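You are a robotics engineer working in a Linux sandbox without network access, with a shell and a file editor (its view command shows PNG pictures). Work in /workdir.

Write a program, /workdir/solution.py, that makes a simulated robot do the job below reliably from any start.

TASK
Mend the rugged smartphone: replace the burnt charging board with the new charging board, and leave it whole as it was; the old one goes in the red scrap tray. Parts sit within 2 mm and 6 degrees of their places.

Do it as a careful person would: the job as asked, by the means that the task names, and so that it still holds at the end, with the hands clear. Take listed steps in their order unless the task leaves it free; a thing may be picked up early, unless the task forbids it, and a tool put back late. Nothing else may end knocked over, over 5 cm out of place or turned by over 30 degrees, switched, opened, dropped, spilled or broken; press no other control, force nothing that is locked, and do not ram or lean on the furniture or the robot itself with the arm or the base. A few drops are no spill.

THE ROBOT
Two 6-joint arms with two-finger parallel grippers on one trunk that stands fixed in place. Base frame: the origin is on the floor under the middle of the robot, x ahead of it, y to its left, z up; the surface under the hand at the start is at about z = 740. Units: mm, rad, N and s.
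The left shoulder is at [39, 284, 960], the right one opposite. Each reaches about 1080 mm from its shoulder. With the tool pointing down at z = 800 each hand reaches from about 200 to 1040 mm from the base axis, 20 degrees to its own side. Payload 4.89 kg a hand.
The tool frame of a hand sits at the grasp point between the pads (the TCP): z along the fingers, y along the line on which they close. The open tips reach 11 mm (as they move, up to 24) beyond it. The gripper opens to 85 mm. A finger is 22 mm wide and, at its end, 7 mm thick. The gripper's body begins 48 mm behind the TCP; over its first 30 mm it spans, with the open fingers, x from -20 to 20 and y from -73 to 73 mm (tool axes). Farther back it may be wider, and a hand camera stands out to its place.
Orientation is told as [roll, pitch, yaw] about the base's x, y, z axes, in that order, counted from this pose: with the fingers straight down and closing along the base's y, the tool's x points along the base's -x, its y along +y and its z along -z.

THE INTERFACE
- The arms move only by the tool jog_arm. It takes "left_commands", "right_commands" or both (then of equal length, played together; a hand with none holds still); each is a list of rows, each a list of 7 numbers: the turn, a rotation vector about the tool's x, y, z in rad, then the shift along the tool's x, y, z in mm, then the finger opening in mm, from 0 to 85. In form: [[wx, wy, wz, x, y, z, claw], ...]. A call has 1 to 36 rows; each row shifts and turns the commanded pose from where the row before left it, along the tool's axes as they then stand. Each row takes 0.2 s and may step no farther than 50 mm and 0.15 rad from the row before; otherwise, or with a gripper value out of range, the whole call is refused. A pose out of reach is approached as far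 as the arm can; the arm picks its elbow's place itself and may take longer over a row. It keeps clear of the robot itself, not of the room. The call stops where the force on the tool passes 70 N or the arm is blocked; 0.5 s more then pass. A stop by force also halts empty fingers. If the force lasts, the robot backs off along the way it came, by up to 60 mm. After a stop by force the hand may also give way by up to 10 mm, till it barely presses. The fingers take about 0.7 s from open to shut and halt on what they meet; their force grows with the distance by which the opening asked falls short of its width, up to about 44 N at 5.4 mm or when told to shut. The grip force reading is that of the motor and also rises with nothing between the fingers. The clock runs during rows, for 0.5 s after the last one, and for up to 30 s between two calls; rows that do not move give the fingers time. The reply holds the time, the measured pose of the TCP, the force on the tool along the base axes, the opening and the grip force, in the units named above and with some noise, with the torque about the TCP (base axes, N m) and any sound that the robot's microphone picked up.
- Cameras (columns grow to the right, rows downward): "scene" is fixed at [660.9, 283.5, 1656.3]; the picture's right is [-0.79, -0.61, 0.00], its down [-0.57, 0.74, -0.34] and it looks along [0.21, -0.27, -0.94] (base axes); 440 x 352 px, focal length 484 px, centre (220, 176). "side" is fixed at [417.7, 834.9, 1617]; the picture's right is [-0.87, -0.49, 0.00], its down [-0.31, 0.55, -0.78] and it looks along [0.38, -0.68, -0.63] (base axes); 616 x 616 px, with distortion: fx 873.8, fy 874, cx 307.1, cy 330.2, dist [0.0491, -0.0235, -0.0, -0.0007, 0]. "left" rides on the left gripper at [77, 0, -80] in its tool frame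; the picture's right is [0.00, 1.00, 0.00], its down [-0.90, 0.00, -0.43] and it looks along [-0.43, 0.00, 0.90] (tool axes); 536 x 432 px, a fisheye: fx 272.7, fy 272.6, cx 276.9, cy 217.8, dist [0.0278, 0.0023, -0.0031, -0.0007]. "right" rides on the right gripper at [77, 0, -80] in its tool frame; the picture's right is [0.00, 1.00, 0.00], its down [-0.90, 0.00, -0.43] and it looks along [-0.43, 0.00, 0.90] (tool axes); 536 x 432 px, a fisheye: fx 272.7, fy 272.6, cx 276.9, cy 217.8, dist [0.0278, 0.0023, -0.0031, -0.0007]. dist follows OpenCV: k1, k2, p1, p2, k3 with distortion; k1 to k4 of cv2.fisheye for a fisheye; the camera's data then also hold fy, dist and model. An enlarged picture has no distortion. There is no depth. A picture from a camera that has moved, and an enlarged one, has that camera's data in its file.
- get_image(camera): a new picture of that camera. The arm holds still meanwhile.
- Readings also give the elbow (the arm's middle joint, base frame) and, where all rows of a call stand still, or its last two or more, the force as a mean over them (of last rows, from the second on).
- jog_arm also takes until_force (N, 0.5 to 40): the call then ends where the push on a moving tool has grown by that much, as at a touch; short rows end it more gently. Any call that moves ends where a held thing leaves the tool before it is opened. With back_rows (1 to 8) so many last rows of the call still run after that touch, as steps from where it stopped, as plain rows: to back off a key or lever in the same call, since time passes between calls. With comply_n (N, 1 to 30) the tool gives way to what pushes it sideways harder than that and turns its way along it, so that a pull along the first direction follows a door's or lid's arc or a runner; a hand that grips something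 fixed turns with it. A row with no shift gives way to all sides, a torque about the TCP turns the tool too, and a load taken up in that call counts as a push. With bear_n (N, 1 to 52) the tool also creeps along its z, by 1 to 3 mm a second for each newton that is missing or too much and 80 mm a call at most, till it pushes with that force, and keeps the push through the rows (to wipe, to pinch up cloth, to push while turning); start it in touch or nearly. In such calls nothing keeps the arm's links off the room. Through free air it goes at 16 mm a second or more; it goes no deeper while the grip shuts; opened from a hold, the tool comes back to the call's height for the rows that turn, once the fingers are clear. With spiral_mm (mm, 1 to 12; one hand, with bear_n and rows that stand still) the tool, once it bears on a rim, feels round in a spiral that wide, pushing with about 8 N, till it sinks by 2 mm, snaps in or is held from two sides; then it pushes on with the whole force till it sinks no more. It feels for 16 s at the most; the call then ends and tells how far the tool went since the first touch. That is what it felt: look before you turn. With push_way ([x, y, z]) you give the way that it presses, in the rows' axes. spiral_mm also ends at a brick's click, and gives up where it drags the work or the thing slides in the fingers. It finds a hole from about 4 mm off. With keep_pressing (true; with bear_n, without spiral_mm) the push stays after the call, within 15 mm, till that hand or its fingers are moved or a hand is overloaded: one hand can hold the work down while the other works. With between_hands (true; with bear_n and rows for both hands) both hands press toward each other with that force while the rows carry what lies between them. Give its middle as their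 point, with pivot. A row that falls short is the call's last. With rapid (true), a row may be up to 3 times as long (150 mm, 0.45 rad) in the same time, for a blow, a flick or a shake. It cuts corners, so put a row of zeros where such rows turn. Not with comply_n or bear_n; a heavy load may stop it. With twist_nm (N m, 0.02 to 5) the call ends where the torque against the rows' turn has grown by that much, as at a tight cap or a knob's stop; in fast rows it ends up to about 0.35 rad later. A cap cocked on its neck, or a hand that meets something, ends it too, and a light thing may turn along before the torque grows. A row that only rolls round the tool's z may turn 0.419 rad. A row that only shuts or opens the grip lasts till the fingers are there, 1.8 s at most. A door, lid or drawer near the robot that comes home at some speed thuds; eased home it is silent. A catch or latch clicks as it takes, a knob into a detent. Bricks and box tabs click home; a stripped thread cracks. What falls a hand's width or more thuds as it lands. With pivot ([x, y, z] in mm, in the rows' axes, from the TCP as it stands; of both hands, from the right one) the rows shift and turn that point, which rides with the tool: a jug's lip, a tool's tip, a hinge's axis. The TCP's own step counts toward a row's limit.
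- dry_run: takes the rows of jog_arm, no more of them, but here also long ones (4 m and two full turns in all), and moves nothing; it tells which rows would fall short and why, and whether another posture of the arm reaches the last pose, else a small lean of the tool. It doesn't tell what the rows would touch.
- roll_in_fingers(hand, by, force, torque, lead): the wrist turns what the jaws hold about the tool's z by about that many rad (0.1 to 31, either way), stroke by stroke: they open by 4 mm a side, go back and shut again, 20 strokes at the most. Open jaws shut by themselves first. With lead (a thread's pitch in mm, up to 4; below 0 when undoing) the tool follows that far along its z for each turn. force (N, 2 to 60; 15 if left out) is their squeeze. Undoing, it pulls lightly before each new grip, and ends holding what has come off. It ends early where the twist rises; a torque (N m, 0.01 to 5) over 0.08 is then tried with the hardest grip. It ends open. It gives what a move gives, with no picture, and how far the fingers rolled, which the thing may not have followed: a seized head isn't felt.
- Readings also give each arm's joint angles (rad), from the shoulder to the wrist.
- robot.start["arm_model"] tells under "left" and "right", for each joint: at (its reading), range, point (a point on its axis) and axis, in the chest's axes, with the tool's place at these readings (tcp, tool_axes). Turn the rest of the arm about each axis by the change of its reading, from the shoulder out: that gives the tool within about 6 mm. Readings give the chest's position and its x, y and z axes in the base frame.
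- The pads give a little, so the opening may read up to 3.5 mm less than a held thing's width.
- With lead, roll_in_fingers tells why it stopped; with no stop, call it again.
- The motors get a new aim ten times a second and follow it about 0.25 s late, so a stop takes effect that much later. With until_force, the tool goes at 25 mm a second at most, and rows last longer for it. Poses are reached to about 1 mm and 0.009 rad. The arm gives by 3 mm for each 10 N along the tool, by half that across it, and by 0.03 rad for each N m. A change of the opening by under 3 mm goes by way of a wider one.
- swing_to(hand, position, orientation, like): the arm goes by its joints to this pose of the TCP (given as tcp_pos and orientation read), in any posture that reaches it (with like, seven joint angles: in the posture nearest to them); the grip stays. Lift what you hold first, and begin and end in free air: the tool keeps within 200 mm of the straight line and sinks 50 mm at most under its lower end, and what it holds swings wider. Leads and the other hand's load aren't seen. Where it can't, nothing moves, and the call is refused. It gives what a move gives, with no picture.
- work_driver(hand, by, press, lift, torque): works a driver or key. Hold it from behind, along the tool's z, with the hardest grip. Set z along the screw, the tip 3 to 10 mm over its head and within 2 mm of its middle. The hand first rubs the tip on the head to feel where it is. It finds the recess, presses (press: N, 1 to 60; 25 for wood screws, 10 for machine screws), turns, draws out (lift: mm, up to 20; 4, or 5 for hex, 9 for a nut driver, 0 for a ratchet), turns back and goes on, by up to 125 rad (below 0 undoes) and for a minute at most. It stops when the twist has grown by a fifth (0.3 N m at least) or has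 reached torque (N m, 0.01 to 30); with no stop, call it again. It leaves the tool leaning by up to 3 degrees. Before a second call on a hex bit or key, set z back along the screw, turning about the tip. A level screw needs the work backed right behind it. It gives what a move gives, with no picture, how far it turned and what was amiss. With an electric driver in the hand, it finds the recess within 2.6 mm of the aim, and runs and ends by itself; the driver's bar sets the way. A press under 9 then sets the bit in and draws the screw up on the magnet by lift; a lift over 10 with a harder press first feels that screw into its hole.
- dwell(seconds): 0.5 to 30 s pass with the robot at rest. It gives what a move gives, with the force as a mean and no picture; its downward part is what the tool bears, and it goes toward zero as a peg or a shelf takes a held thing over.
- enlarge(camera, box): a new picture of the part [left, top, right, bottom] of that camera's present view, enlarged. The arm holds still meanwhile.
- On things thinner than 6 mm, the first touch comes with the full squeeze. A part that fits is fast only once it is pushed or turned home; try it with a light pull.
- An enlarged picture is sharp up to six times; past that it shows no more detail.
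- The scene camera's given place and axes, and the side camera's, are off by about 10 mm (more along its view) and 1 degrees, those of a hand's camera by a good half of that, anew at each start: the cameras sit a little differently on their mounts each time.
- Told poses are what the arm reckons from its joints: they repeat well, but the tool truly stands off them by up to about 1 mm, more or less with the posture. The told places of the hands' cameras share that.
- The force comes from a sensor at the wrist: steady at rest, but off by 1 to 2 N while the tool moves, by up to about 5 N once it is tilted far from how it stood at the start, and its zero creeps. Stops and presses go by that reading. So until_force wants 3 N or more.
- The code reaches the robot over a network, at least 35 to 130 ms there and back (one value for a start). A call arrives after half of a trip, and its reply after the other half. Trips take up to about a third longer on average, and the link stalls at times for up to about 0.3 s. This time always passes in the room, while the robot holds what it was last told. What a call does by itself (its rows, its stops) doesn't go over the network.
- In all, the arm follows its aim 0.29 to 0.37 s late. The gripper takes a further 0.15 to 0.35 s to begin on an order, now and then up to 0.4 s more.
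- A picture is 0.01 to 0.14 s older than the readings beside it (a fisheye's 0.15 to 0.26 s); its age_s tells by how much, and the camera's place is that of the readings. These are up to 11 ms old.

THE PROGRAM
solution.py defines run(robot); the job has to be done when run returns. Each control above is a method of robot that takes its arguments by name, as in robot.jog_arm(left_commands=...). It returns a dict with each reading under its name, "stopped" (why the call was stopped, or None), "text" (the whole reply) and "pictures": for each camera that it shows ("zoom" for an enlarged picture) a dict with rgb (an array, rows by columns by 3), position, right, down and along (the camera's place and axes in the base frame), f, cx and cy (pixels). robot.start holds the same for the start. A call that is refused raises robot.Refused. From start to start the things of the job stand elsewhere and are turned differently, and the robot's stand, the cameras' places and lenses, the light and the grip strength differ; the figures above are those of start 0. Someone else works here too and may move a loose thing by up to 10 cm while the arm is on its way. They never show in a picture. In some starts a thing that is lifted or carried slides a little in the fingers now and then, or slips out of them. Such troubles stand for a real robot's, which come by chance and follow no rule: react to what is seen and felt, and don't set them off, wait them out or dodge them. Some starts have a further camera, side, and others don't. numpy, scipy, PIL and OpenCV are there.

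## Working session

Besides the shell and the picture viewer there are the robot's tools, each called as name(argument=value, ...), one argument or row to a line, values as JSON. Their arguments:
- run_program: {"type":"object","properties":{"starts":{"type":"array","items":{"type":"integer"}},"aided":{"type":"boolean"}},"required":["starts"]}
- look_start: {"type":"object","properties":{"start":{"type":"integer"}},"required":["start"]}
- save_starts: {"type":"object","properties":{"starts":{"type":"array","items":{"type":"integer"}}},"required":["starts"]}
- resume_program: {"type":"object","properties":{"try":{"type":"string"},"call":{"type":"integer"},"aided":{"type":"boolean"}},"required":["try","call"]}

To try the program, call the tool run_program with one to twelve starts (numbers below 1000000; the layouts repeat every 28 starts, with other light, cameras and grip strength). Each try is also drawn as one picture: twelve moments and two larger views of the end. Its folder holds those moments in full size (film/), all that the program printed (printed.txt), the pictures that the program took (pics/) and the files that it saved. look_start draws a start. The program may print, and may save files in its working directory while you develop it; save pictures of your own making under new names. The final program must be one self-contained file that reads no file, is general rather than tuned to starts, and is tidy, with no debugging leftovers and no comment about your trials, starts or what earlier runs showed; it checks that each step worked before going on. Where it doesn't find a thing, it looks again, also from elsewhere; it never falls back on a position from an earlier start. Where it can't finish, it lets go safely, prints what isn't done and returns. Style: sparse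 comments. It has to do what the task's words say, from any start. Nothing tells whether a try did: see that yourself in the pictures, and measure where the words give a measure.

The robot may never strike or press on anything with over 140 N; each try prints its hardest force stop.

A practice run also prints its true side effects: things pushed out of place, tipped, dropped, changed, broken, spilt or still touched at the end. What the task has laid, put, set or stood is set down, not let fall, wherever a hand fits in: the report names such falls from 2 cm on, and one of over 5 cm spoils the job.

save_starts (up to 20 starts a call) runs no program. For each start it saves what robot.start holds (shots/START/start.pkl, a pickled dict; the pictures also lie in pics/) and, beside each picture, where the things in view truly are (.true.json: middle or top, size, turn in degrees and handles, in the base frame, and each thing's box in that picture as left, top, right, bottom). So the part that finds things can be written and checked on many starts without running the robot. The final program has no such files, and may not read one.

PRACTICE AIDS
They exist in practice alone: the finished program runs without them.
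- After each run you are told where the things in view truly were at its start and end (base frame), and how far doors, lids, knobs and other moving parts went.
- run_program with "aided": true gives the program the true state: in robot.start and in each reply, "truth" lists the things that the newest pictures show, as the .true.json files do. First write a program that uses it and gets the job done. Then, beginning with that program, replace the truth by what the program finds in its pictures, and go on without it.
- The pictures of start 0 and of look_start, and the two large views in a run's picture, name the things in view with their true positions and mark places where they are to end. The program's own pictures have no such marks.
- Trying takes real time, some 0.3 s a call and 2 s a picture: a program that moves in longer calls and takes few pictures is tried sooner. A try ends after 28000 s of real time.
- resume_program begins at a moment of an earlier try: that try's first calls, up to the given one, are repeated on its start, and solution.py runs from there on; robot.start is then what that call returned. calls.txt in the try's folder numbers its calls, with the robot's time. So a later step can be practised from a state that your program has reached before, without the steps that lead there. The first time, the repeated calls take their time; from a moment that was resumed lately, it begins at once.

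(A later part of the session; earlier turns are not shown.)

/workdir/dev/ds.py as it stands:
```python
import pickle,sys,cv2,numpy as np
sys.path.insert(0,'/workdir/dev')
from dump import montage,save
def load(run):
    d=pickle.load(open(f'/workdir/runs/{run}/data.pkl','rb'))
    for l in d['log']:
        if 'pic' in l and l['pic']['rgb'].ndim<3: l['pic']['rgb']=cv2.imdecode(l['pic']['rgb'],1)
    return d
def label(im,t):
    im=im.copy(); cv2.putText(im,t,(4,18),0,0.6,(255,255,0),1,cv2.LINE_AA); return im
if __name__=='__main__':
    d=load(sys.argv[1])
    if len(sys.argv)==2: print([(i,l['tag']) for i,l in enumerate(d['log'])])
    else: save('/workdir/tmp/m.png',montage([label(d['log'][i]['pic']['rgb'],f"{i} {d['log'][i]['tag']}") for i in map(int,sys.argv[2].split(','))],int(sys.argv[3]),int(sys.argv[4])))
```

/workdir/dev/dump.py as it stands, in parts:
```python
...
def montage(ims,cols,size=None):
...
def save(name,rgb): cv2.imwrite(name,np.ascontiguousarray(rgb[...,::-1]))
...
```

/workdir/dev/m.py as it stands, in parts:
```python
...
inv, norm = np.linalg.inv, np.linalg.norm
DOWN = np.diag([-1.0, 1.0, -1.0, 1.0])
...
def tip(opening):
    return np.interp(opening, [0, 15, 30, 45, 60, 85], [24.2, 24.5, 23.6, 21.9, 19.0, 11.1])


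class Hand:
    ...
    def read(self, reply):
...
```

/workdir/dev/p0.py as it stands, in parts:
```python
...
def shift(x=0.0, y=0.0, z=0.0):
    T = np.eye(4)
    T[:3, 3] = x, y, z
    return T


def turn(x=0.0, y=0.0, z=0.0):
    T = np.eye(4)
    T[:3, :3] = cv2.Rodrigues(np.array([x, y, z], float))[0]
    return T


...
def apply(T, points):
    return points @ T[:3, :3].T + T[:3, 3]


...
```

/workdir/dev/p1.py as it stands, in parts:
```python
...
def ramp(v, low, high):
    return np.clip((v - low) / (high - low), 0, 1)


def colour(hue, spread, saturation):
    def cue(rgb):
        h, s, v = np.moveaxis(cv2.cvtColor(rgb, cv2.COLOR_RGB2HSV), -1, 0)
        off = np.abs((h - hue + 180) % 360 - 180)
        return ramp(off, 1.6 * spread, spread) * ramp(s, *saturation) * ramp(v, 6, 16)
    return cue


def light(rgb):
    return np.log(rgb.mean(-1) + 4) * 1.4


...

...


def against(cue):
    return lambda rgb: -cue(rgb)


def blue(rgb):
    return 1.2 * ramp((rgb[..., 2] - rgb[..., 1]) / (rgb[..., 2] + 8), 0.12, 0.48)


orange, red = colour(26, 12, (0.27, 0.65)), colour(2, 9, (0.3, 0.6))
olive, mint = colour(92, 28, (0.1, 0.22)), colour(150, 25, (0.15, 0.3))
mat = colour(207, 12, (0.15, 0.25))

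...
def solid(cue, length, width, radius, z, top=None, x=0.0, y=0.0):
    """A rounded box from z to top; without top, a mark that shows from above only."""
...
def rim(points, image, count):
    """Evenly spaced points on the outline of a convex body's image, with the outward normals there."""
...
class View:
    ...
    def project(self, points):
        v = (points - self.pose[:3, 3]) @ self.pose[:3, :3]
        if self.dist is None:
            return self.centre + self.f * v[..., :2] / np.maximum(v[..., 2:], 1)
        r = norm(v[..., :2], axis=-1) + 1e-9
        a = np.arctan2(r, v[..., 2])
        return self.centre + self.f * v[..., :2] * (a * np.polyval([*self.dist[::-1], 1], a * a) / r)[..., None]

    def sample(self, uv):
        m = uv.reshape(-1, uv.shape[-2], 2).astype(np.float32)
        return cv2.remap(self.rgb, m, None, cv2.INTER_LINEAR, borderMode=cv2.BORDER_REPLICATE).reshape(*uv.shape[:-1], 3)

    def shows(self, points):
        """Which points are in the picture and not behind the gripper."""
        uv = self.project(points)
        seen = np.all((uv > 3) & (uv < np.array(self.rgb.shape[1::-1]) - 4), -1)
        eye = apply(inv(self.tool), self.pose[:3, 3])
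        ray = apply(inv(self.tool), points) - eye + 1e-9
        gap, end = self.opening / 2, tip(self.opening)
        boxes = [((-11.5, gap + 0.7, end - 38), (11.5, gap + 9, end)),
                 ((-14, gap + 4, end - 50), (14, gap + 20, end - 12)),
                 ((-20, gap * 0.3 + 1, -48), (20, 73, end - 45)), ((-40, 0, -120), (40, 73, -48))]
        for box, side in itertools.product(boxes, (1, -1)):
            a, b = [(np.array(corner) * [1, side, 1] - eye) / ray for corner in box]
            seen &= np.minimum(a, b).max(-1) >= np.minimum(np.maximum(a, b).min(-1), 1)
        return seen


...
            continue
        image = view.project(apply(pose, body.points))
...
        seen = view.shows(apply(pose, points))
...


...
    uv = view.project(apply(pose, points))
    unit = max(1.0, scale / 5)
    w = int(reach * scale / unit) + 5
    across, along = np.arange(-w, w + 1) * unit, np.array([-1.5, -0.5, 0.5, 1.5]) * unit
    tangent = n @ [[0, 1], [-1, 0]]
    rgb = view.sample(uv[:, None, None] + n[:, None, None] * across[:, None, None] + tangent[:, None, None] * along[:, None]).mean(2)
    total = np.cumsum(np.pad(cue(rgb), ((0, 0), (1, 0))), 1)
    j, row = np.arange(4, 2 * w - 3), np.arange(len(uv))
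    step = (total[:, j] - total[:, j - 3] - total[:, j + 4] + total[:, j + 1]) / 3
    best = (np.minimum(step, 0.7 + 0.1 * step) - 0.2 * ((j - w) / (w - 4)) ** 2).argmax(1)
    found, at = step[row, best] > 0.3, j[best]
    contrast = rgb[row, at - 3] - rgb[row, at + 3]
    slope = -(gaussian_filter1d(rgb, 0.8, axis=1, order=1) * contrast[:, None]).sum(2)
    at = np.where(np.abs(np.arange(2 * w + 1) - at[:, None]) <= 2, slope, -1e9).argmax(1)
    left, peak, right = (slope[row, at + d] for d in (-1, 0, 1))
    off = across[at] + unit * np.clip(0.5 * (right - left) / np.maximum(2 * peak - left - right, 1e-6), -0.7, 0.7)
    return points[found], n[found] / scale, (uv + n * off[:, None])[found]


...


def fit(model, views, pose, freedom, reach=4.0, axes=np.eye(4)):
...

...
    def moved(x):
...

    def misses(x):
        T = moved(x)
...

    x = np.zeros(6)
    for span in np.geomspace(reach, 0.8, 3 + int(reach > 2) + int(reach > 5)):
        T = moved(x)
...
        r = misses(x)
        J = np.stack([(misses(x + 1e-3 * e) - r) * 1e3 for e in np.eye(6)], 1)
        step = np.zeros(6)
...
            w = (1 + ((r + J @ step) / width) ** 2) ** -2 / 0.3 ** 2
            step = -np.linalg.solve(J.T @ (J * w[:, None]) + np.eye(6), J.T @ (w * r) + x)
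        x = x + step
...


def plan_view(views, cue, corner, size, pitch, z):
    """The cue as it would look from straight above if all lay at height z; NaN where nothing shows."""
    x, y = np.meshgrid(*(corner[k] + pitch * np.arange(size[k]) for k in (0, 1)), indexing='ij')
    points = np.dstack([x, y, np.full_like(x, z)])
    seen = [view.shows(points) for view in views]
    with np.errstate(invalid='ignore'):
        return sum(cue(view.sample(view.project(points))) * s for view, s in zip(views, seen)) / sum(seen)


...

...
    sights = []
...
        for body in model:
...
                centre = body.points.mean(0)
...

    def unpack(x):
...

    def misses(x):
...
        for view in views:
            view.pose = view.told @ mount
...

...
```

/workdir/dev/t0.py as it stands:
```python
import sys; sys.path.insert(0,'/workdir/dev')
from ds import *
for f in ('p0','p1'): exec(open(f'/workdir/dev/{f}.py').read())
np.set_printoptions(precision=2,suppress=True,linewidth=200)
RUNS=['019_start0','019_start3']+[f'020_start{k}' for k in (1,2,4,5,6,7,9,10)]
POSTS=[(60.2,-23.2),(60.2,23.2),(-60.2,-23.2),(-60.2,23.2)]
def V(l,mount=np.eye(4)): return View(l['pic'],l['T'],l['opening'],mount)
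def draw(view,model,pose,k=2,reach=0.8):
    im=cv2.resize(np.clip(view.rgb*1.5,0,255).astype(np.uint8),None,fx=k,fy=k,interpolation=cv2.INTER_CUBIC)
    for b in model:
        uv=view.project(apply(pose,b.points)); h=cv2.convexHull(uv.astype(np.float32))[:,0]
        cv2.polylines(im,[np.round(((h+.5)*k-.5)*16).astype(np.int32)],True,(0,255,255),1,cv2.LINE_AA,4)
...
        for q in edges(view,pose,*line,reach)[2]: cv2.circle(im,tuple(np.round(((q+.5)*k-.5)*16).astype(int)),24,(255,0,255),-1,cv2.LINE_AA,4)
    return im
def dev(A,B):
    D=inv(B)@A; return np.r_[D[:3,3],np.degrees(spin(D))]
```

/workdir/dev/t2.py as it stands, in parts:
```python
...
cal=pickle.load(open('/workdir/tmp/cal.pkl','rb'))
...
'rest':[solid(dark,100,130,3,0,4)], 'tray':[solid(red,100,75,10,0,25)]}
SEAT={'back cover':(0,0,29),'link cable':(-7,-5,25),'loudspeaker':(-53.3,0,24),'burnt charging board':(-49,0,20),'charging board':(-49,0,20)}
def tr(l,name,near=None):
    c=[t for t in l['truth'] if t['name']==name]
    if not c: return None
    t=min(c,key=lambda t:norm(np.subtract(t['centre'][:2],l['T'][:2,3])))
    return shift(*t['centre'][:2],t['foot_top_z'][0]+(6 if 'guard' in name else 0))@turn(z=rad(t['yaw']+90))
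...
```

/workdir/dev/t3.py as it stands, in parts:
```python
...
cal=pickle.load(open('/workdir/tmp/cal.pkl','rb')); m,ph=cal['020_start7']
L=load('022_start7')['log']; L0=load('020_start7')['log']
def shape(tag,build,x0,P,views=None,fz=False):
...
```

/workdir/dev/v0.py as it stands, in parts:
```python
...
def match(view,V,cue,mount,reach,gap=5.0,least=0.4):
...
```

```bash
cd /workdir/dev; python3 - <<'E'
s=open('p1.py').read()
s=s.replace('''def against(cue):''','''def pale(rgb):
    return 0.5 * light(rgb) - ramp(np.ptp(rgb, axis=-1) / (rgb.max(-1) + 10), 0.18, 0.45)


def against(cue):''')
old=s[s.index("def edges(view"):s.index("    uv = view.project(apply(pose, points))\n    unit")]
new='''def outlines(view, model, pose):
    """For each body of the model: the points of its outline that should show, and their normals in the picture."""
    eye, hulls = apply(inv(pose), view.pose[:3, 3]), []
    for body in model[::-1]:
        if body.flat and eye[2] < 0.25 * norm(eye):
            continue
        image = view.project(apply(pose, body.points))
        points, n = rim(body.points, image, int(np.clip(norm(np.ptp(body.points, axis=0)) * 2, 16, 110)))
        seen = view.shows(apply(pose, points))
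        for hull in hulls:
            seen &= [cv2.pointPolygonTest(hull, uv, True) < -2 for uv in view.project(apply(pose, points)).tolist()]
        hulls.append(cv2.convexHull(image.astype(np.float32)))
        if seen.any():
            yield body.cue, points[seen], n[seen]


def edges(view, pose, cue, points, n, reach):
    """Where an outline truly runs, within reach (mm) of where the pose puts it."""
    scale = view.f[0] / norm(pose[:3, 3] - view.pose[:3, 3])
'''
s=s.replace(old,new).replace("body.cue(rgb)","cue(rgb)")
s=s.replace("    return points[found], n[found] / scale, (uv + n * off[:, None])[found], np.full(found.sum(), scale), len(uv)","    return points[found], n[found] / scale, (uv + n * off[:, None])[found]")
old=s[s.index("def fit(model"):s.index("def plan_view")]
new='''Fit = namedtuple('Fit', 'pose share score')


def fit(model, views, pose, freedom, reach=4.0, axes=np.eye(4)):
    """Lays the model's outlines on the pictures' edges and tells what share of them match.

    freedom holds the expected errors of the pose along and about the given axes, in mm and rad."""
    def moved(x):
        d = axes[:3, :3] @ (x * freedom).reshape(2, 3).T
        return shift(*(pose[:3, 3] + d[:, 0])) @ turn(*d[:, 1]) @ shift(*-pose[:3, 3]) @ pose

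    def misses(x):
        T = moved(x)
        return np.concatenate([((view.project(apply(T, points)) - uv) * n).sum(1) for view, points, n, uv in found])

    x = np.zeros(6)
    for span in np.geomspace(reach, 0.8, 3 + int(reach > 2) + int(reach > 5)):
        T = moved(x)
        lines = [(view, line) for view in views for line in outlines(view, model, T)]
        found = [(view, *edges(view, T, *line, span)) for view, line in lines]
        if sum(len(f[1]) for f in found) < 8:
            return Fit(pose, 0.0, -99.0)
        r = misses(x)
        J = np.stack([(misses(x + 1e-3 * e) - r) * 1e3 for e in np.eye(6)], 1)
        step = np.zeros(6)
        for width in np.geomspace(span, span / 2.5, 6):
            w = (1 + ((r + J @ step) / width) ** 2) ** -2 / 0.3 ** 2
            step = -np.linalg.solve(J.T @ (J * w[:, None]) + np.eye(6), J.T @ (w * r) + x)
        x = x + step
    limit = np.maximum(0.4, 1.3 * np.concatenate([norm(f[2], axis=1) for f in found]))
    miss, count = np.abs(misses(x)) / limit, max(sum(len(line[1]) for _, line in lines), 20)
    return Fit(moved(x), np.sum(miss < 1) / count, np.sum(np.maximum(1 - miss ** 2, 0)) - 0.35 * count - 0.5 * x @ x)


'''
s=s.replace(old,new)
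old=s[s.index("def calibrate"):]
new='''def calibrate(views, model, apparent, pose):
    """The camera's mount and the model's level pose, from the poses at which it appears in the views."""
    sights = []
    for view, seen in zip(views, apparent):
        for body in model:
            own = fit([body], [view], seen, (2, 2, 0, 0, 0, 0), 2)
            if own.share > 0.5:
                centre = body.points.mean(0)
                sights.append((view, centre, view.project(apply(own.pose, centre))))

    def unpack(x):
        return shift(*x[:3]) @ turn(*x[3:6]), shift(*x[6:8]) @ pose @ turn(z=x[8])

    def misses(x):
        mount, T = unpack(x)
        for view in views:
            view.pose = view.told @ mount
        return np.r_[np.ravel([view.project(apply(T, centre)) - uv for view, centre, uv in sights]), x[:3] / 30, x[3:6] / 0.05]

    x = least_squares(misses, np.zeros(9), x_scale=[1, 1, 1, 0.01, 0.01, 0.01, 1, 1, 0.01]).x
    return *unpack(x), np.sqrt(np.mean(misses(x) ** 2)) if len(sights) >= 11 else math.inf


'''
s=s.replace(old,new)
open('p1.py','w').write(s)
s=open('t0.py').read()
s=s.replace("""        for q in edges(view,b,pose,reach)[2]: cv2""","""    for line in outlines(view,model,pose):
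        for q in edges(view,pose,*line,reach)[2]: cv2""")
open('t0.py','w').write(s)
E
cat > t4.py <<'E'
from t2 import *
M={'corner guard':[solid(orange,4.4,4.4,2.2,-5.6,0),solid(orange,15,15,5,0.3,8.7)],
'back cover':[solid(olive,136,61.9,8.5,2.2,2.7),solid(against(olive),16,16,3,2.4,None,41,12)],
'link cable':[solid(orange,73.7,9.8,.5,1.1,1.5),solid(pale,24,9.8,1,3.8)],
'loudspeaker':[solid(dark,12,26,1.4,0.3,4.9),solid(light,7.2,15.2,2.3,5.2)],
'burnt charging board':[solid(dark,21.9,25.9,1.2,.4,3.2),solid(mint,4.5,4.5,2.25,3.4,None,-.4,-9.55),solid(mint,4.2,4.2,2.1,3.4,None,6.6,9.55)],
'charging board':[solid(blue,21.9,25.9,1.2,.4,3.2),solid(against(blue),4.4,9,.4,4,None,7.5,-5)]}
def grasp(corner, lean, width): return shift(corner[0], 0, corner[1]) @ turn(y=-lean) @ DOWN @ shift(-11, 0, -tip(width))
if __name__=='__main__':
    rows={}
    for r in RUNS:
        d=load(r); m,ph=cal[r]
        for i,l in enumerate(d['log']):
            w,_,name=l['tag'].partition(' ')
            if name not in M: continue
            P=tr(l,name)
            if P is None: continue
            v=V(l,m)
            if w in('look','after'):
                inph=abs(P[1,3]-d['Y'])<30 and abs(P[0,3]-d['X'])<70
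                if inph:
                    P=ph@shift(*SEAT[name]) if name in SEAT else ph@shift(*min(POSTS,key=lambda p:norm(P[:2,3]-ph[:2,3]-p)),32)
                f=fit(M[name],[v],P,(2,2,.15,.003,.003,.05),3)
                rows.setdefault((name,w,'phone' if inph else 'out'),[]).append(np.r_[dev(f.pose,P),f.share])
            else:
                if name=='corner guard':
                    lean=math.acos(-l['T'][2,2]); G=grasp((-11+6*min(1,lean/.4),1-.5*min(1,lean/.4)),lean,15)
                else: G={'back cover':grasp((-11,4),0,36),'link cable':grasp((-11,.2),0,10),'loudspeaker':grasp((-.7,1),0,26)}.get(name,grasp((-2,-.2),.3,26))
                P=l['T']@inv(G); f=fit(M[name],[v],P,(.4,.4,2,.005,.04,.01),4,P)
                rows.setdefault((name,w,'hand'),[]).append(np.r_[dev(f.pose,P),f.share])
    for k in sorted(rows):
        a=np.array(rows[k]); print('%-38s'%' '.join(k),len(a),'med',np.median(a,0)[[0,1,2,4,5]],'sd',a.std(0)[[0,1,2,4,5]],'share %.2f min %.2f'%(np.median(a[:,6]),a[:,6].min()))
E
python3 t4.py
```

```text
back cover after out                   9 med [ 0.02 -0.42 -0.24  0.14 -0.  ] sd [0.41 0.47 0.04 0.08 0.16] share 0.99 min 0.79
back cover after phone                 4 med [ 0.2  -0.18 -0.    0.13  0.07] sd [0.34 0.22 0.01 0.06 0.15] share 0.96 min 0.95
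back cover lifted hand                 15 med [-0.17  0.05 -0.09 -0.27 -0.  ] sd [0.28 0.29 1.04 0.58 0.14] share 0.94 min 0.66
back cover look out                    6 med [ 0.2  -0.41 -0.22  0.12 -0.08] sd [0.27 0.5  0.04 0.05 0.19] share 0.98 min 0.81
back cover look phone                  9 med [ 0.26 -0.08  0.03  0.12  0.03] sd [0.12 0.12 0.08 0.04 0.07] share 0.97 min 0.92
back cover over hand                   13 med [ 0.15  0.09 -0.18 -0.22  0.05] sd [0.34 0.23 1.03 0.46 0.16] share 0.98 min 0.56
burnt charging board after out         7 med [-0.81 -0.12 -0.   -0.05 -0.29] sd [0.5  0.33 0.03 0.04 0.22] share 0.93 min 0.82
burnt charging board lifted hand       8 med [-0.06 -0.13 -1.07 -5.25  0.09] sd [0.25 0.19 0.6  4.26 0.2 ] share 0.56 min 0.48
burnt charging board look phone        9 med [-0.44 -0.03 -0.01  0.01 -0.37] sd [0.16 0.19 0.03 0.04 0.23] share 0.74 min 0.69
burnt charging board over hand         7 med [ 0.26  0.01 -0.39  0.5   0.16] sd [0.17 0.37 0.45 0.53 0.19] share 0.78 min 0.68
charging board after phone             6 med [-0.44  0.07 -0.04  0.03  0.04] sd [0.93 0.14 0.02 0.01 0.46] share 0.64 min 0.50
charging board lifted hand             6 med [ 0.08 -0.26 -0.59  1.22 -0.16] sd [0.18 0.29 0.49 0.67 0.17] share 0.59 min 0.53
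charging board look out                6 med [-0.32 -0.24 -0.04  0.07 -0.07] sd [0.45 0.55 0.01 0.   0.35] share 0.86 min 0.81
charging board over hand               6 med [ 0.11 -0.14 -0.7   0.64 -0.11] sd [0.12 0.25 0.47 0.54 0.13] share 0.63 min 0.49
corner guard after out                 39 med [-0.35 -0.15 -0.   -0.    0.04] sd [0.39 0.58 0.01 0.01 0.21] share 1.00 min 0.96
corner guard after phone               16 med [ 0.08 -0.13  0.    0.   -0.04] sd [0.41 0.14 0.02 0.01 0.26] share 1.00 min 0.96
corner guard lifted hand               56 med [ 0.1  -0.11 -0.1   0.08 -0.  ] sd [0.12 0.34 0.6  0.76 0.04] share 0.82 min 0.67
corner guard look out                  16 med [-0.19  0.01 -0.01 -0.    0.  ] sd [0.3  0.33 0.02 0.01 0.21] share 1.00 min 0.98
corner guard look phone                40 med [ 0.02 -0.04  0.    0.    0.01] sd [0.18 0.2  0.01 0.   0.25] share 1.00 min 0.96
corner guard over hand                 55 med [ 0.13 -0.04 -0.2   0.22  0.01] sd [0.12 0.35 0.5  0.68 0.04] share 0.78 min 0.60
link cable after out                   9 med [-0.06 -0.08  0.03 -0.    0.06] sd [0.35 0.37 0.02 0.03 0.17] share 1.00 min 0.99
link cable after phone                 6 med [-0.07  0.05 -0.   -0.02 -0.01] sd [0.18 0.11 0.03 0.02 0.13] share 0.99 min 0.98
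link cable lifted hand                 15 med [-0.41 -0.05  0.04 -0.16  0.05] sd [0.22 0.28 0.6  0.47 0.11] share 0.68 min 0.60
link cable look out                    6 med [ 0.01 -0.19  0.02 -0.02 -0.06] sd [0.32 0.43 0.02 0.02 0.16] share 1.00 min 0.98
link cable look phone                  9 med [-0.1   0.09  0.01 -0.02 -0.01] sd [0.13 0.15 0.03 0.04 0.03] share 0.98 min 0.94
link cable over hand                   15 med [-0.19 -0.13 -0.29  0.02  0.05] sd [0.22 0.24 0.52 0.36 0.14] share 0.73 min 0.62
loudspeaker after out                  9 med [-0.21 -0.4  -0.    0.    0.04] sd [0.38 0.47 0.01 0.   0.15] share 1.00 min 1.00
loudspeaker after phone                6 med [-0.44 -0.09 -0.    0.   -0.03] sd [0.07 0.12 0.02 0.   0.18] share 0.96 min 0.92
loudspeaker lifted hand                15 med [ 0.06 -0.05 -1.1   0.6  -0.05] sd [0.29 0.29 0.62 0.43 0.1 ] share 0.87 min 0.78
loudspeaker look out                   6 med [ 0.09 -0.35 -0.    0.   -0.04] sd [0.42 0.44 0.01 0.   0.13] share 1.00 min 1.00
loudspeaker look phone                 9 med [-0.53 -0.03  0.01  0.02 -0.11] sd [0.12 0.12 0.   0.01 0.19] share 0.79 min 0.77
loudspeaker over hand                  15 med [ 0.1  -0.13 -0.98  0.64  0.01] sd [0.27 0.3  1.52 0.99 0.1 ] share 0.92 min 0.37
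```

```bash
cd /workdir/dev; cat > t5.py <<'E'
from t4 import *
out=[]
for r in RUNS:
    d=load(r); m,ph=cal[r]
    for i,l in enumerate(d['log']):
        w,_,name=l['tag'].partition(' ')
        if name not in M or tr(l,name) is None: continue
        v=V(l,m)
        if (w,name)==('after','charging board'):
            P=ph@shift(-49.45,0,20); f=fit(M[name],[v],P,(2,2,.15,.003,.003,.05),3); lim=.66
        elif w in('over','lifted') and name in('back cover','loudspeaker','charging board'):
            G={'back cover':grasp((-11,4),0,36),'loudspeaker':grasp((-.7,1),0,26)}.get(name,grasp((-2,-.2),.3,26))
            P=l['T']@inv(G); f=fit(M[name],[v],P,(.4,.4,2,.005,.04,.01),4,P); lim=.56 if name!='back cover' else .67
        else: continue
        if f.share<lim:
            print(r,l['tag'],dev(f.pose,P),round(f.share,2),tr(l,name)[:3,3]-P[:3,3]); im=draw(v,M[name],f.pose,2); out.append(label(im[236:836,236:836],r[4:]+' '+l['tag']))
save('/workdir/tmp/m.png',montage(out[:12],4,420))
E
python3 t5.py
```

```text
019_start3 after charging board [ 2.48  0.02  0.01  0.01  0.01 -0.45] 0.48 [0.23 0.35 0.  ]
020_start1 over back cover [ 0.15  0.11 -0.18 -0.01 -0.52  0.05] 0.56 [-0.25  0.6  -0.28]
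020_start1 after charging board [ 0.13  0.13 -0.03  0.01  0.05  0.4 ] 0.64 [0.81 0.48 0.  ]
020_start1 lifted back cover [ 0.07  0.17 -1.02  0.03 -0.67  0.03] 0.66 [ 0.2   0.33 -0.48]
020_start2 lifted charging board [ 0.12  0.32  0.35 -0.04  2.49  0.11] 0.53 [ 0.04 -0.19  1.52]
020_start5 after charging board [-0.28  0.3  -0.03  0.01  0.03  0.11] 0.62 [0.25 0.35 0.  ]
020_start7 over charging board [ 0.26 -0.37 -0.6   0.06  0.14 -0.13] 0.49 [ 0.42 -0.45 -0.98]
020_start7 after charging board [-0.04 -0.15 -0.04  0.01  0.03 -0.2 ] 0.65 [ 0.12 -0.26  0.  ]
020_start10 after charging board [-0.16 -0.07 -0.05  0.01  0.03 -0.49] 0.6 [0.74 0.43 0.  ]
020_start10 over loudspeaker [ 0.02  0.25  4.71 -0.02 -2.96  0.09] 0.37 [-0.82 -0.58  0.45]
```

View /workdir/tmp/m.png

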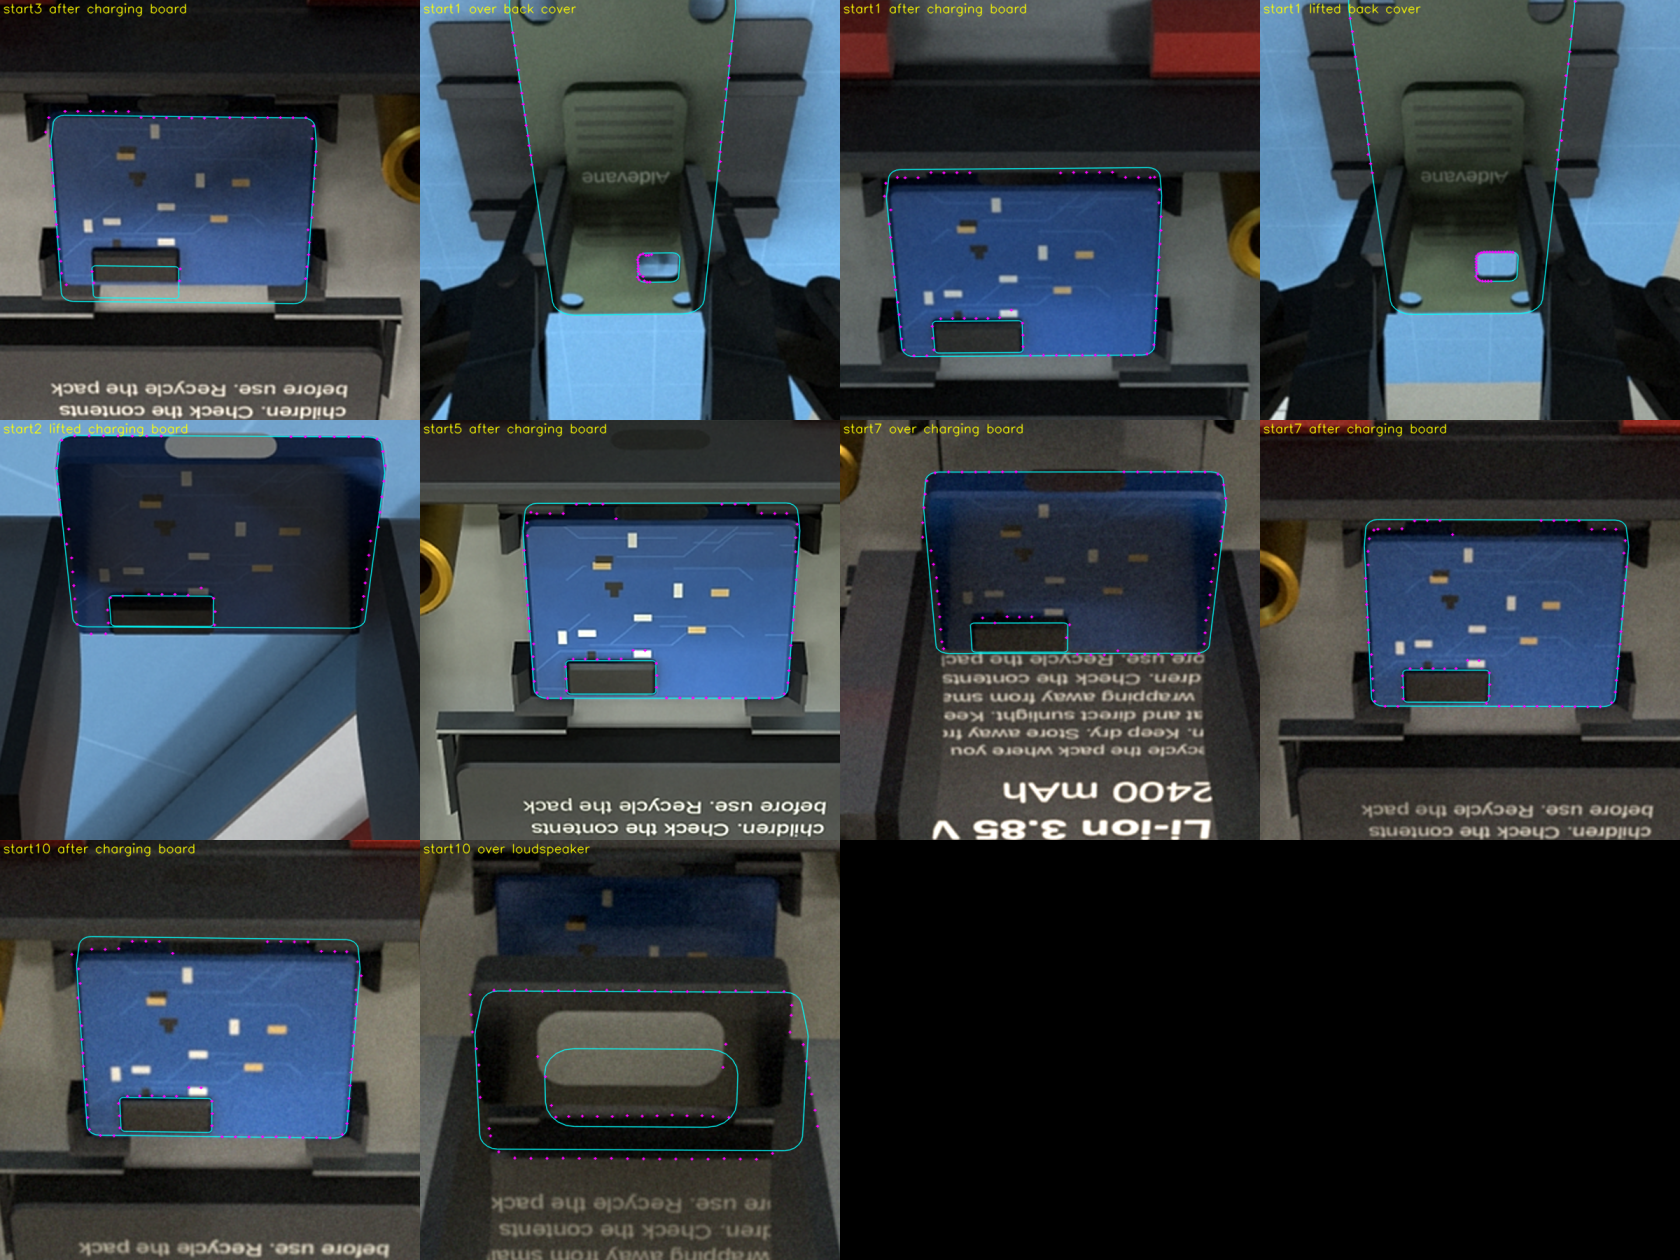

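```bash
cd /workdir/dev; python3 - <<'E'
s=open('p1.py').read()
s=s.replace('''olive, mint = colour(92, 28, (0.1, 0.22)), colour(150, 25, (0.15, 0.3))
mat = colour(207, 12, (0.15, 0.25))''','''mat = colour(207, 12, (0.15, 0.25))''')
s=s.replace('''def blue(rgb):''','''def green(rgb):
    return 1.2 * ramp((rgb @ np.float32([-1, 2, -1])) / (rgb[..., 1] + 10), 0.08, 0.42)


def blue(rgb):''')
old=s[s.index("def edges(view"):s.index("def plan_view")]
new='''class Edge:
    """The picture across an outline, up to reach (mm) to either side of where the pose puts it."""

    def __init__(self, view, pose, cue, points, n, reach):
        self.view, self.points = view, points
        self.uv = view.project(apply(pose, points))
        scale = view.f[0] / norm(pose[:3, 3] - view.pose[:3, 3])
        unit = max(1.0, scale / 5)
        self.n, self.pitch = n / scale, unit / scale
        w = int(reach / self.pitch) + 5
        across = n[:, None, None] * np.arange(-w, w + 1)[:, None, None]
        along = (n @ [[0, 1], [-1, 0]])[:, None, None] * np.array([-1.5, -0.5, 0.5, 1.5])[:, None]
        self.rgb = view.sample(self.uv[:, None, None] + unit * (across + along)).mean(2)
        total, j = np.cumsum(np.pad(cue(self.rgb), ((0, 0), (1, 0))), 1), np.arange(4, 2 * w - 3)
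        step = (total[:, j] - total[:, j - 3] - total[:, j + 4] + total[:, j + 1]) / 3
        self.step, self.middle = np.clip(step, 0, 0.6 + 0.1 * np.abs(step)), w - 4

    def travel(self, pose):
        return ((self.view.project(apply(pose, self.points)) - self.uv) * self.n).sum(1)

    def support(self, offsets, blur):
        step = np.pad(gaussian_filter1d(self.step, blur / self.pitch, axis=1), ((0, 0), (1, 1)))
        index = np.clip(np.round(offsets / self.pitch).astype(int) + self.middle + 1, 0, step.shape[1] - 1)
        return step[np.arange(len(step)), index].sum(-1)

    def offsets(self):
        """How far out the edge runs at each point, in mm; NaN where none shows."""
        row, j = np.arange(len(self.step)), np.arange(self.rgb.shape[1]) - 4
        at = (self.step - 0.15 * (j[4:-4] / self.middle - 1) ** 2).argmax(1)
        contrast = self.rgb[row, at + 1] - self.rgb[row, at + 7]
        slope = -(gaussian_filter1d(self.rgb, 0.8, axis=1, order=1) * contrast[:, None]).sum(2)
        k = np.where(np.abs(j - at[:, None]) <= 2, slope, -1e9).argmax(1)
        left, peak, right = (slope[row, k + d] for d in (-1, 0, 1))
        fine = np.clip(0.5 * (right - left) / np.maximum(2 * peak - left - right, 1e-6), -0.7, 0.7)
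        return np.where(self.step[row, at] > 0.28, (j[k] + fine - self.middle) * self.pitch, np.nan)


Fit = namedtuple('Fit', 'pose share score')


def fit(model, views, pose, freedom, reach=4.0, axes=np.eye(4)):
    """Lays the model's outlines on the pictures' edges and tells what share of them match.

    freedom holds the expected errors of the pose along and about the given axes, in mm and rad."""
    def moved(x):
        d = axes[:3, :3] @ (x * freedom).reshape(2, 3).T
        return shift(*(pose[:3, 3] + d[:, 0])) @ turn(*d[:, 1]) @ shift(*-pose[:3, 3]) @ pose

    x, rng = np.zeros(6), np.random.default_rng(0)
    for span in (reach, reach / 2, 1.0, 0.8)[reach <= 2:]:
        T = moved(x)
        edges = [Edge(view, T, *line, span) for view in views for line in outlines(view, model, T)]
        if not edges:
            return Fit(pose, 0.0, -99.0)
        slopes = [np.stack([edge.travel(moved(x + 1e-3 * e)) * 1e3 for e in np.eye(6)]) for edge in edges]
        J, step = np.hstack(slopes).T, np.zeros(6)
        if span > 1:
            spread = inv(np.linalg.cholesky(J.T @ J / len(J) / (span / 2.5) ** 2 + np.eye(6) / 2))
            best = np.zeros((1, 6))
            for size in (1, 0.5, 0.25, 0.12):
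                tries = np.vstack([best, np.repeat(best, 360 // len(best), 0) + size * rng.normal(size=(360, 6)) @ spread])
                worth = sum(edge.support(tries @ slope, size * span / 8) for edge, slope in zip(edges, slopes))
                best = tries[np.argsort(0.3 * ((x + tries) ** 2).sum(1) - worth)[:12]]
            x = x + best[0]
            continue
        offsets = np.nan_to_num(np.concatenate([edge.offsets() for edge in edges]), nan=99)
        for width in np.geomspace(span, span / 2.5, 6):
            w = (1 + ((J @ step - offsets) / width) ** 2) ** -2 / 0.3 ** 2
            step = np.linalg.solve(J.T @ (J * w[:, None]) + np.eye(6), J.T @ (w * offsets) - x)
        x = x + step
    miss = np.abs(J @ step - offsets) / np.concatenate([[max(0.4, 1.3 * e.pitch)] * len(e.uv) for e in edges])
    count = max(len(miss), 20)
    return Fit(moved(x), np.sum(miss < 1) / count, np.sum(np.maximum(1 - miss ** 2, 0)) - 0.35 * count - 0.5 * x @ x)


'''
s=s.replace(old,new)
s=s.replace("""        boxes = [((-11.5, gap + 0.7, end - 38), (11.5, gap + 9, end)),
                 ((-14, gap + 4, end - 50), (14, gap + 20, end - 12)),
                 ((-20, gap * 0.3 + 1, -48), (20, 73, end - 45)), ((-40, 0, -120), (40, 73, -48))]""","""        boxes = [((-11.3, gap + 0.7, end - 38), (11.3, gap + 8, end)), ((-8, gap + 6, end - 50), (8, gap + 17, end - 10)),
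                 ((-20, 0.7 * gap + 2, -48), (20, 73, end - 50)), ((-20, 0, -120), (20, 73, -48))]""")
open('p1.py','w').write(s)
s=open('t0.py').read()
s=s.replace("for q in edges(view,pose,*line,reach)[2]: cv2","e=Edge(view,pose,*line,reach); o=e.offsets()\n        for q in (e.uv+e.n/(e.n**2).sum(1)[:,None]*o[:,None])[np.isfinite(o)]: cv2")
open('t0.py','w').write(s)
for f in ('t2.py','t4.py'):
    s=open(f).read().replace('olive','green').replace('mint','green').replace("'loudspeaker':(-53.3,0,24),'burnt charging board':(-49,0,20),'charging board':(-49,0,20)","'loudspeaker':(-53.8,0,24),'burnt charging board':(-49.45,0,20),'charging board':(-49.45,0,20)"); open(f,'w').write(s)
E
time python3 t4.py | grep -v ' out '; cat > t6.py <<'E'
from t4 import *
d=load('020_start7'); m,ph=cal['020_start7']; out=[]
for i in (0,8,24,28,27,36):
    l=d['log'][i]; v=V(l,m); im=np.clip(v.rgb*2,0,255).astype(np.uint8)
    g=np.mgrid[-400:300:.7,-300:300:.7].reshape(2,-1).T; pts=apply(l['T'],np.c_[g,np.full(len(g),60)]); s=v.shows(pts); uv=np.round(v.project(pts[~s])).astype(int)
    ok=(uv>=0).all(1)&(uv[:,0]<im.shape[1])&(uv[:,1]<im.shape[0]); im[uv[ok,1],uv[ok,0],0]=150; out.append(im)
save('/workdir/tmp/m.png',montage(out,3,420))
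E
python3 t6.py
```

```text
back cover after phone                 4 med [ 0.2  -0.21 -0.02  0.15  0.12] sd [0.33 0.23 0.02 0.05 0.14] share 0.95 min 0.95
back cover lifted hand                 15 med [-0.15  0.08 -0.48 -0.08 -0.07] sd [0.27 0.3  1.   0.47 0.18] share 0.76 min 0.66
back cover look phone                  9 med [ 0.25 -0.09 -0.    0.12  0.04] sd [0.13 0.13 0.08 0.04 0.08] share 0.95 min 0.90
back cover over hand                   13 med [ 0.17 -0.01 -0.29 -0.1  -0.14] sd [0.35 0.23 1.02 0.21 0.15] share 0.79 min 0.74
burnt charging board lifted hand       8 med [ 0.13 -0.09 -1.01 -3.06  0.1 ] sd [0.18 0.2  0.63 1.97 0.19] share 0.71 min 0.62
burnt charging board look phone        9 med [ 0.03 -0.04 -0.01  0.01 -0.23] sd [0.15 0.19 0.03 0.04 0.22] share 0.75 min 0.68
burnt charging board over hand         7 med [ 0.24  0.01 -0.48  0.51  0.16] sd [0.17 0.38 0.48 0.46 0.17] share 0.81 min 0.65
charging board after phone             6 med [-0.03  0.08 -0.04  0.03  0.1 ] sd [0.15 0.14 0.02 0.02 0.38] share 0.64 min 0.58
charging board lifted hand             6 med [ 0.1  -0.26 -0.6   1.11 -0.16] sd [0.18 0.29 0.48 0.7  0.16] share 0.60 min 0.56
charging board over hand               6 med [ 0.1  -0.14 -0.65  0.59 -0.1 ] sd [0.13 0.25 0.44 0.59 0.12] share 0.65 min 0.48
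corner guard after phone               16 med [ 0.08 -0.13  0.    0.   -0.06] sd [0.41 0.14 0.02 0.01 0.27] share 1.00 min 0.96
corner guard lifted hand               56 med [ 0.1  -0.13 -0.13  0.03 -0.  ] sd [0.12 0.33 0.61 0.74 0.04] share 0.82 min 0.69
corner guard look phone                40 med [ 0.02 -0.04  0.    0.    0.01] sd [0.18 0.2  0.01 0.   0.26] share 1.00 min 0.96
corner guard over hand                 55 med [ 0.13 -0.05 -0.2   0.21  0.01] sd [0.11 0.35 0.51 0.69 0.04] share 0.80 min 0.58
link cable after phone                 6 med [-0.08  0.05  0.   -0.03 -0.01] sd [0.17 0.11 0.03 0.02 0.13] share 0.99 min 0.98
link cable lifted hand                 15 med [-0.4  -0.04  0.1  -0.06 -0.  ] sd [0.25 0.27 0.6  0.36 0.09] share 0.75 min 0.68
link cable look phone                  9 med [-0.11  0.09  0.01 -0.04 -0.02] sd [0.13 0.15 0.03 0.03 0.03] share 0.98 min 0.94
link cable over hand                   15 med [-0.22 -0.16 -0.24  0.01 -0.02] sd [0.25 0.27 0.52 0.24 0.1 ] share 0.78 min 0.73
loudspeaker after phone                6 med [ 0.06 -0.09  0.    0.   -0.04] sd [0.07 0.12 0.02 0.   0.18] share 0.97 min 0.92
loudspeaker lifted hand                15 med [ 0.05 -0.05 -1.1   0.61 -0.05] sd [0.29 0.29 0.62 0.43 0.1 ] share 0.89 min 0.78
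loudspeaker look phone                 9 med [-0.03 -0.03  0.02  0.02 -0.1 ] sd [0.12 0.12 0.   0.01 0.19] share 0.79 min 0.77
loudspeaker over hand                  15 med [ 0.11 -0.16 -0.97  0.65 -0.02] sd [0.28 0.31 0.57 0.43 0.09] share 0.92 min 0.74
real	0m9.659s
user	0m9.538s
sys	0m0.130s
```

View /workdir/tmp/m.png

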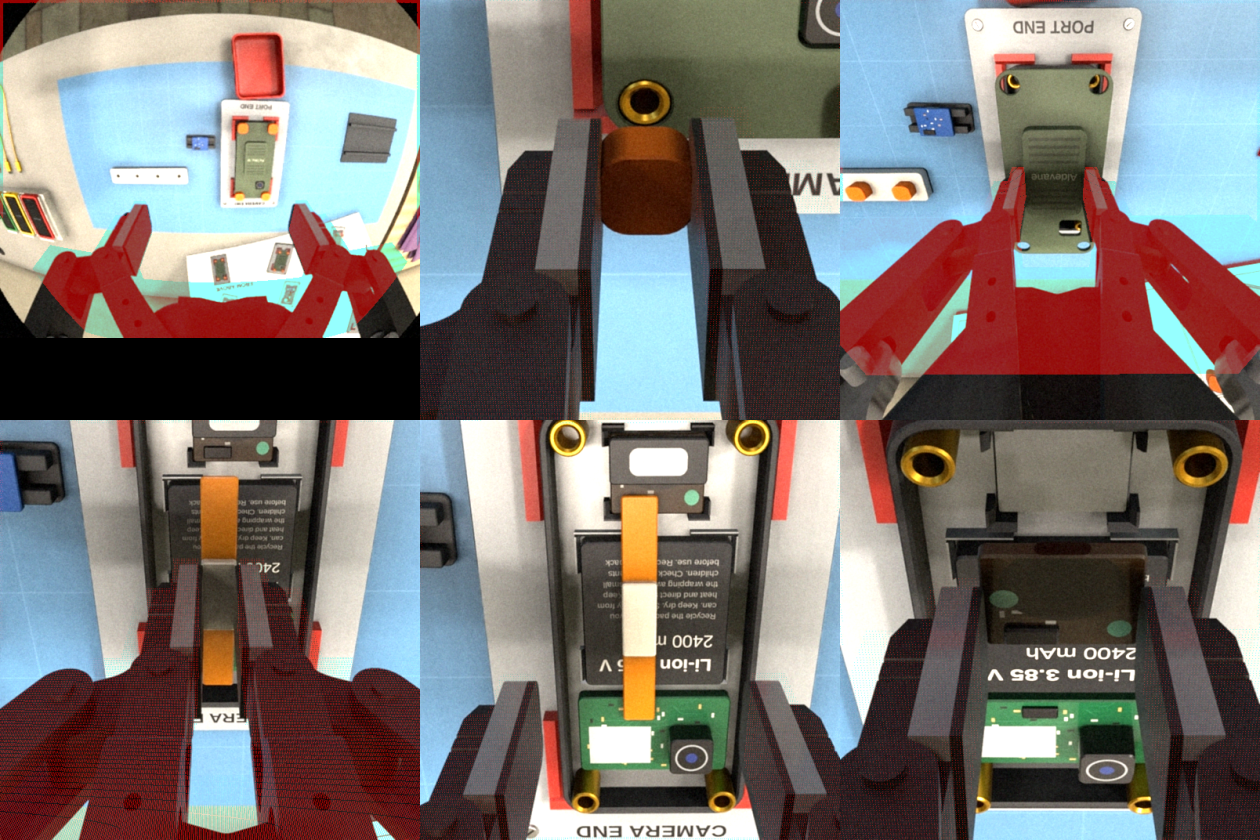

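```bash
cd /workdir/dev; cat > t7.py <<'E'
from t4 import *
m,ph=cal['020_start7']; L=load('022_start7')['log']
seen=set()
for l in L:
    for t in l['truth']:
        if t['name'] not in seen and 'size' in t and any(w in t['name'] for w in('batt','main','camera','jig','rest','mat')): seen.add(t['name']); print(t)
def rect(views,P,x0,x1,y0,y1,z,k):
    x,y=np.meshgrid(np.arange(x0,x1,1/k),np.arange(y1,y0,-1/k)); pts=apply(P,np.dstack([x,y,np.full_like(x,z)]))
    s=[v.shows(pts)[...,None] for v in views]; im=sum(v.sample(v.project(pts))*a for v,a in zip(views,s))/np.maximum(sum(s),1)
    im=np.clip((im/255)**.6*300,0,255).astype(np.uint8).copy()
    for gx in range(-200,200,10):
        if x0<gx<x1: cv2.line(im,(int((gx-x0)*k),0),(int((gx-x0)*k),12),(255,255,0),1); cv2.putText(im,str(gx),(int((gx-x0)*k)-10,24),0,.35,(255,255,0))
        if y0<gx<y1: cv2.line(im,(0,int((y1-gx)*k)),(12,int((y1-gx)*k)),(255,255,0),1); cv2.putText(im,str(gx),(14,int((y1-gx)*k)+4),0,.35,(255,255,0))
    return label(im,'     z=%g'%z)
ins=[V(l,m) for l in L if l['tag']=='inside']; bu=[V(l,m) for l in L if l['tag']=='burnt']
a=rect(ins,ph,-120,120,-60,60,14,4); b=rect(ins,ph,-120,120,-60,60,25,4)
c=[rect(bu,ph,-80,-20,-40,40,z,8) for z in (17,22,25)]
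e=rect([V(l,m) for l in L if l['tag']=='new'],shift(760,60,740),-30,30,-40,40,11,8)
save('/workdir/tmp/m.png',np.vstack([np.hstack([a,b]),np.hstack(c+[e])]))
E
python3 t7.py
```

```text
{'name': 'phone battery', 'centre': [781.0, 150.0, 761.0], 'size': [44.0, 48.0, 7.0], 'yaw': -90.0, 'tilt': 0, 'foot_top_z': [758.0, 765.0]}
{'name': 'main board', 'centre': [826.0, 150.0, 761.0], 'size': [50.0, 30.0, 6.0], 'yaw': -90.0, 'tilt': 0, 'foot_top_z': [758.0, 765.0]}
{'name': 'camera module', 'centre': [828.0, 162.0, 768.0], 'size': [14.0, 14.0, 9.0], 'yaw': -90.0, 'tilt': 0, 'foot_top_z': [763.0, 772.0]}
{'name': 'spares rest', 'centre': [760.0, 60.0, 745.0], 'size': [50.0, 24.0, 11.0], 'yaw': -91.0, 'tilt': 0, 'foot_top_z': [740.0, 751.0]}
{'name': 'cover rest', 'centre': [747.0, 395.0, 745.0], 'size': [130.0, 100.0, 11.0], 'yaw': -90.0, 'tilt': 0, 'foot_top_z': [740.0, 751.0]}
```

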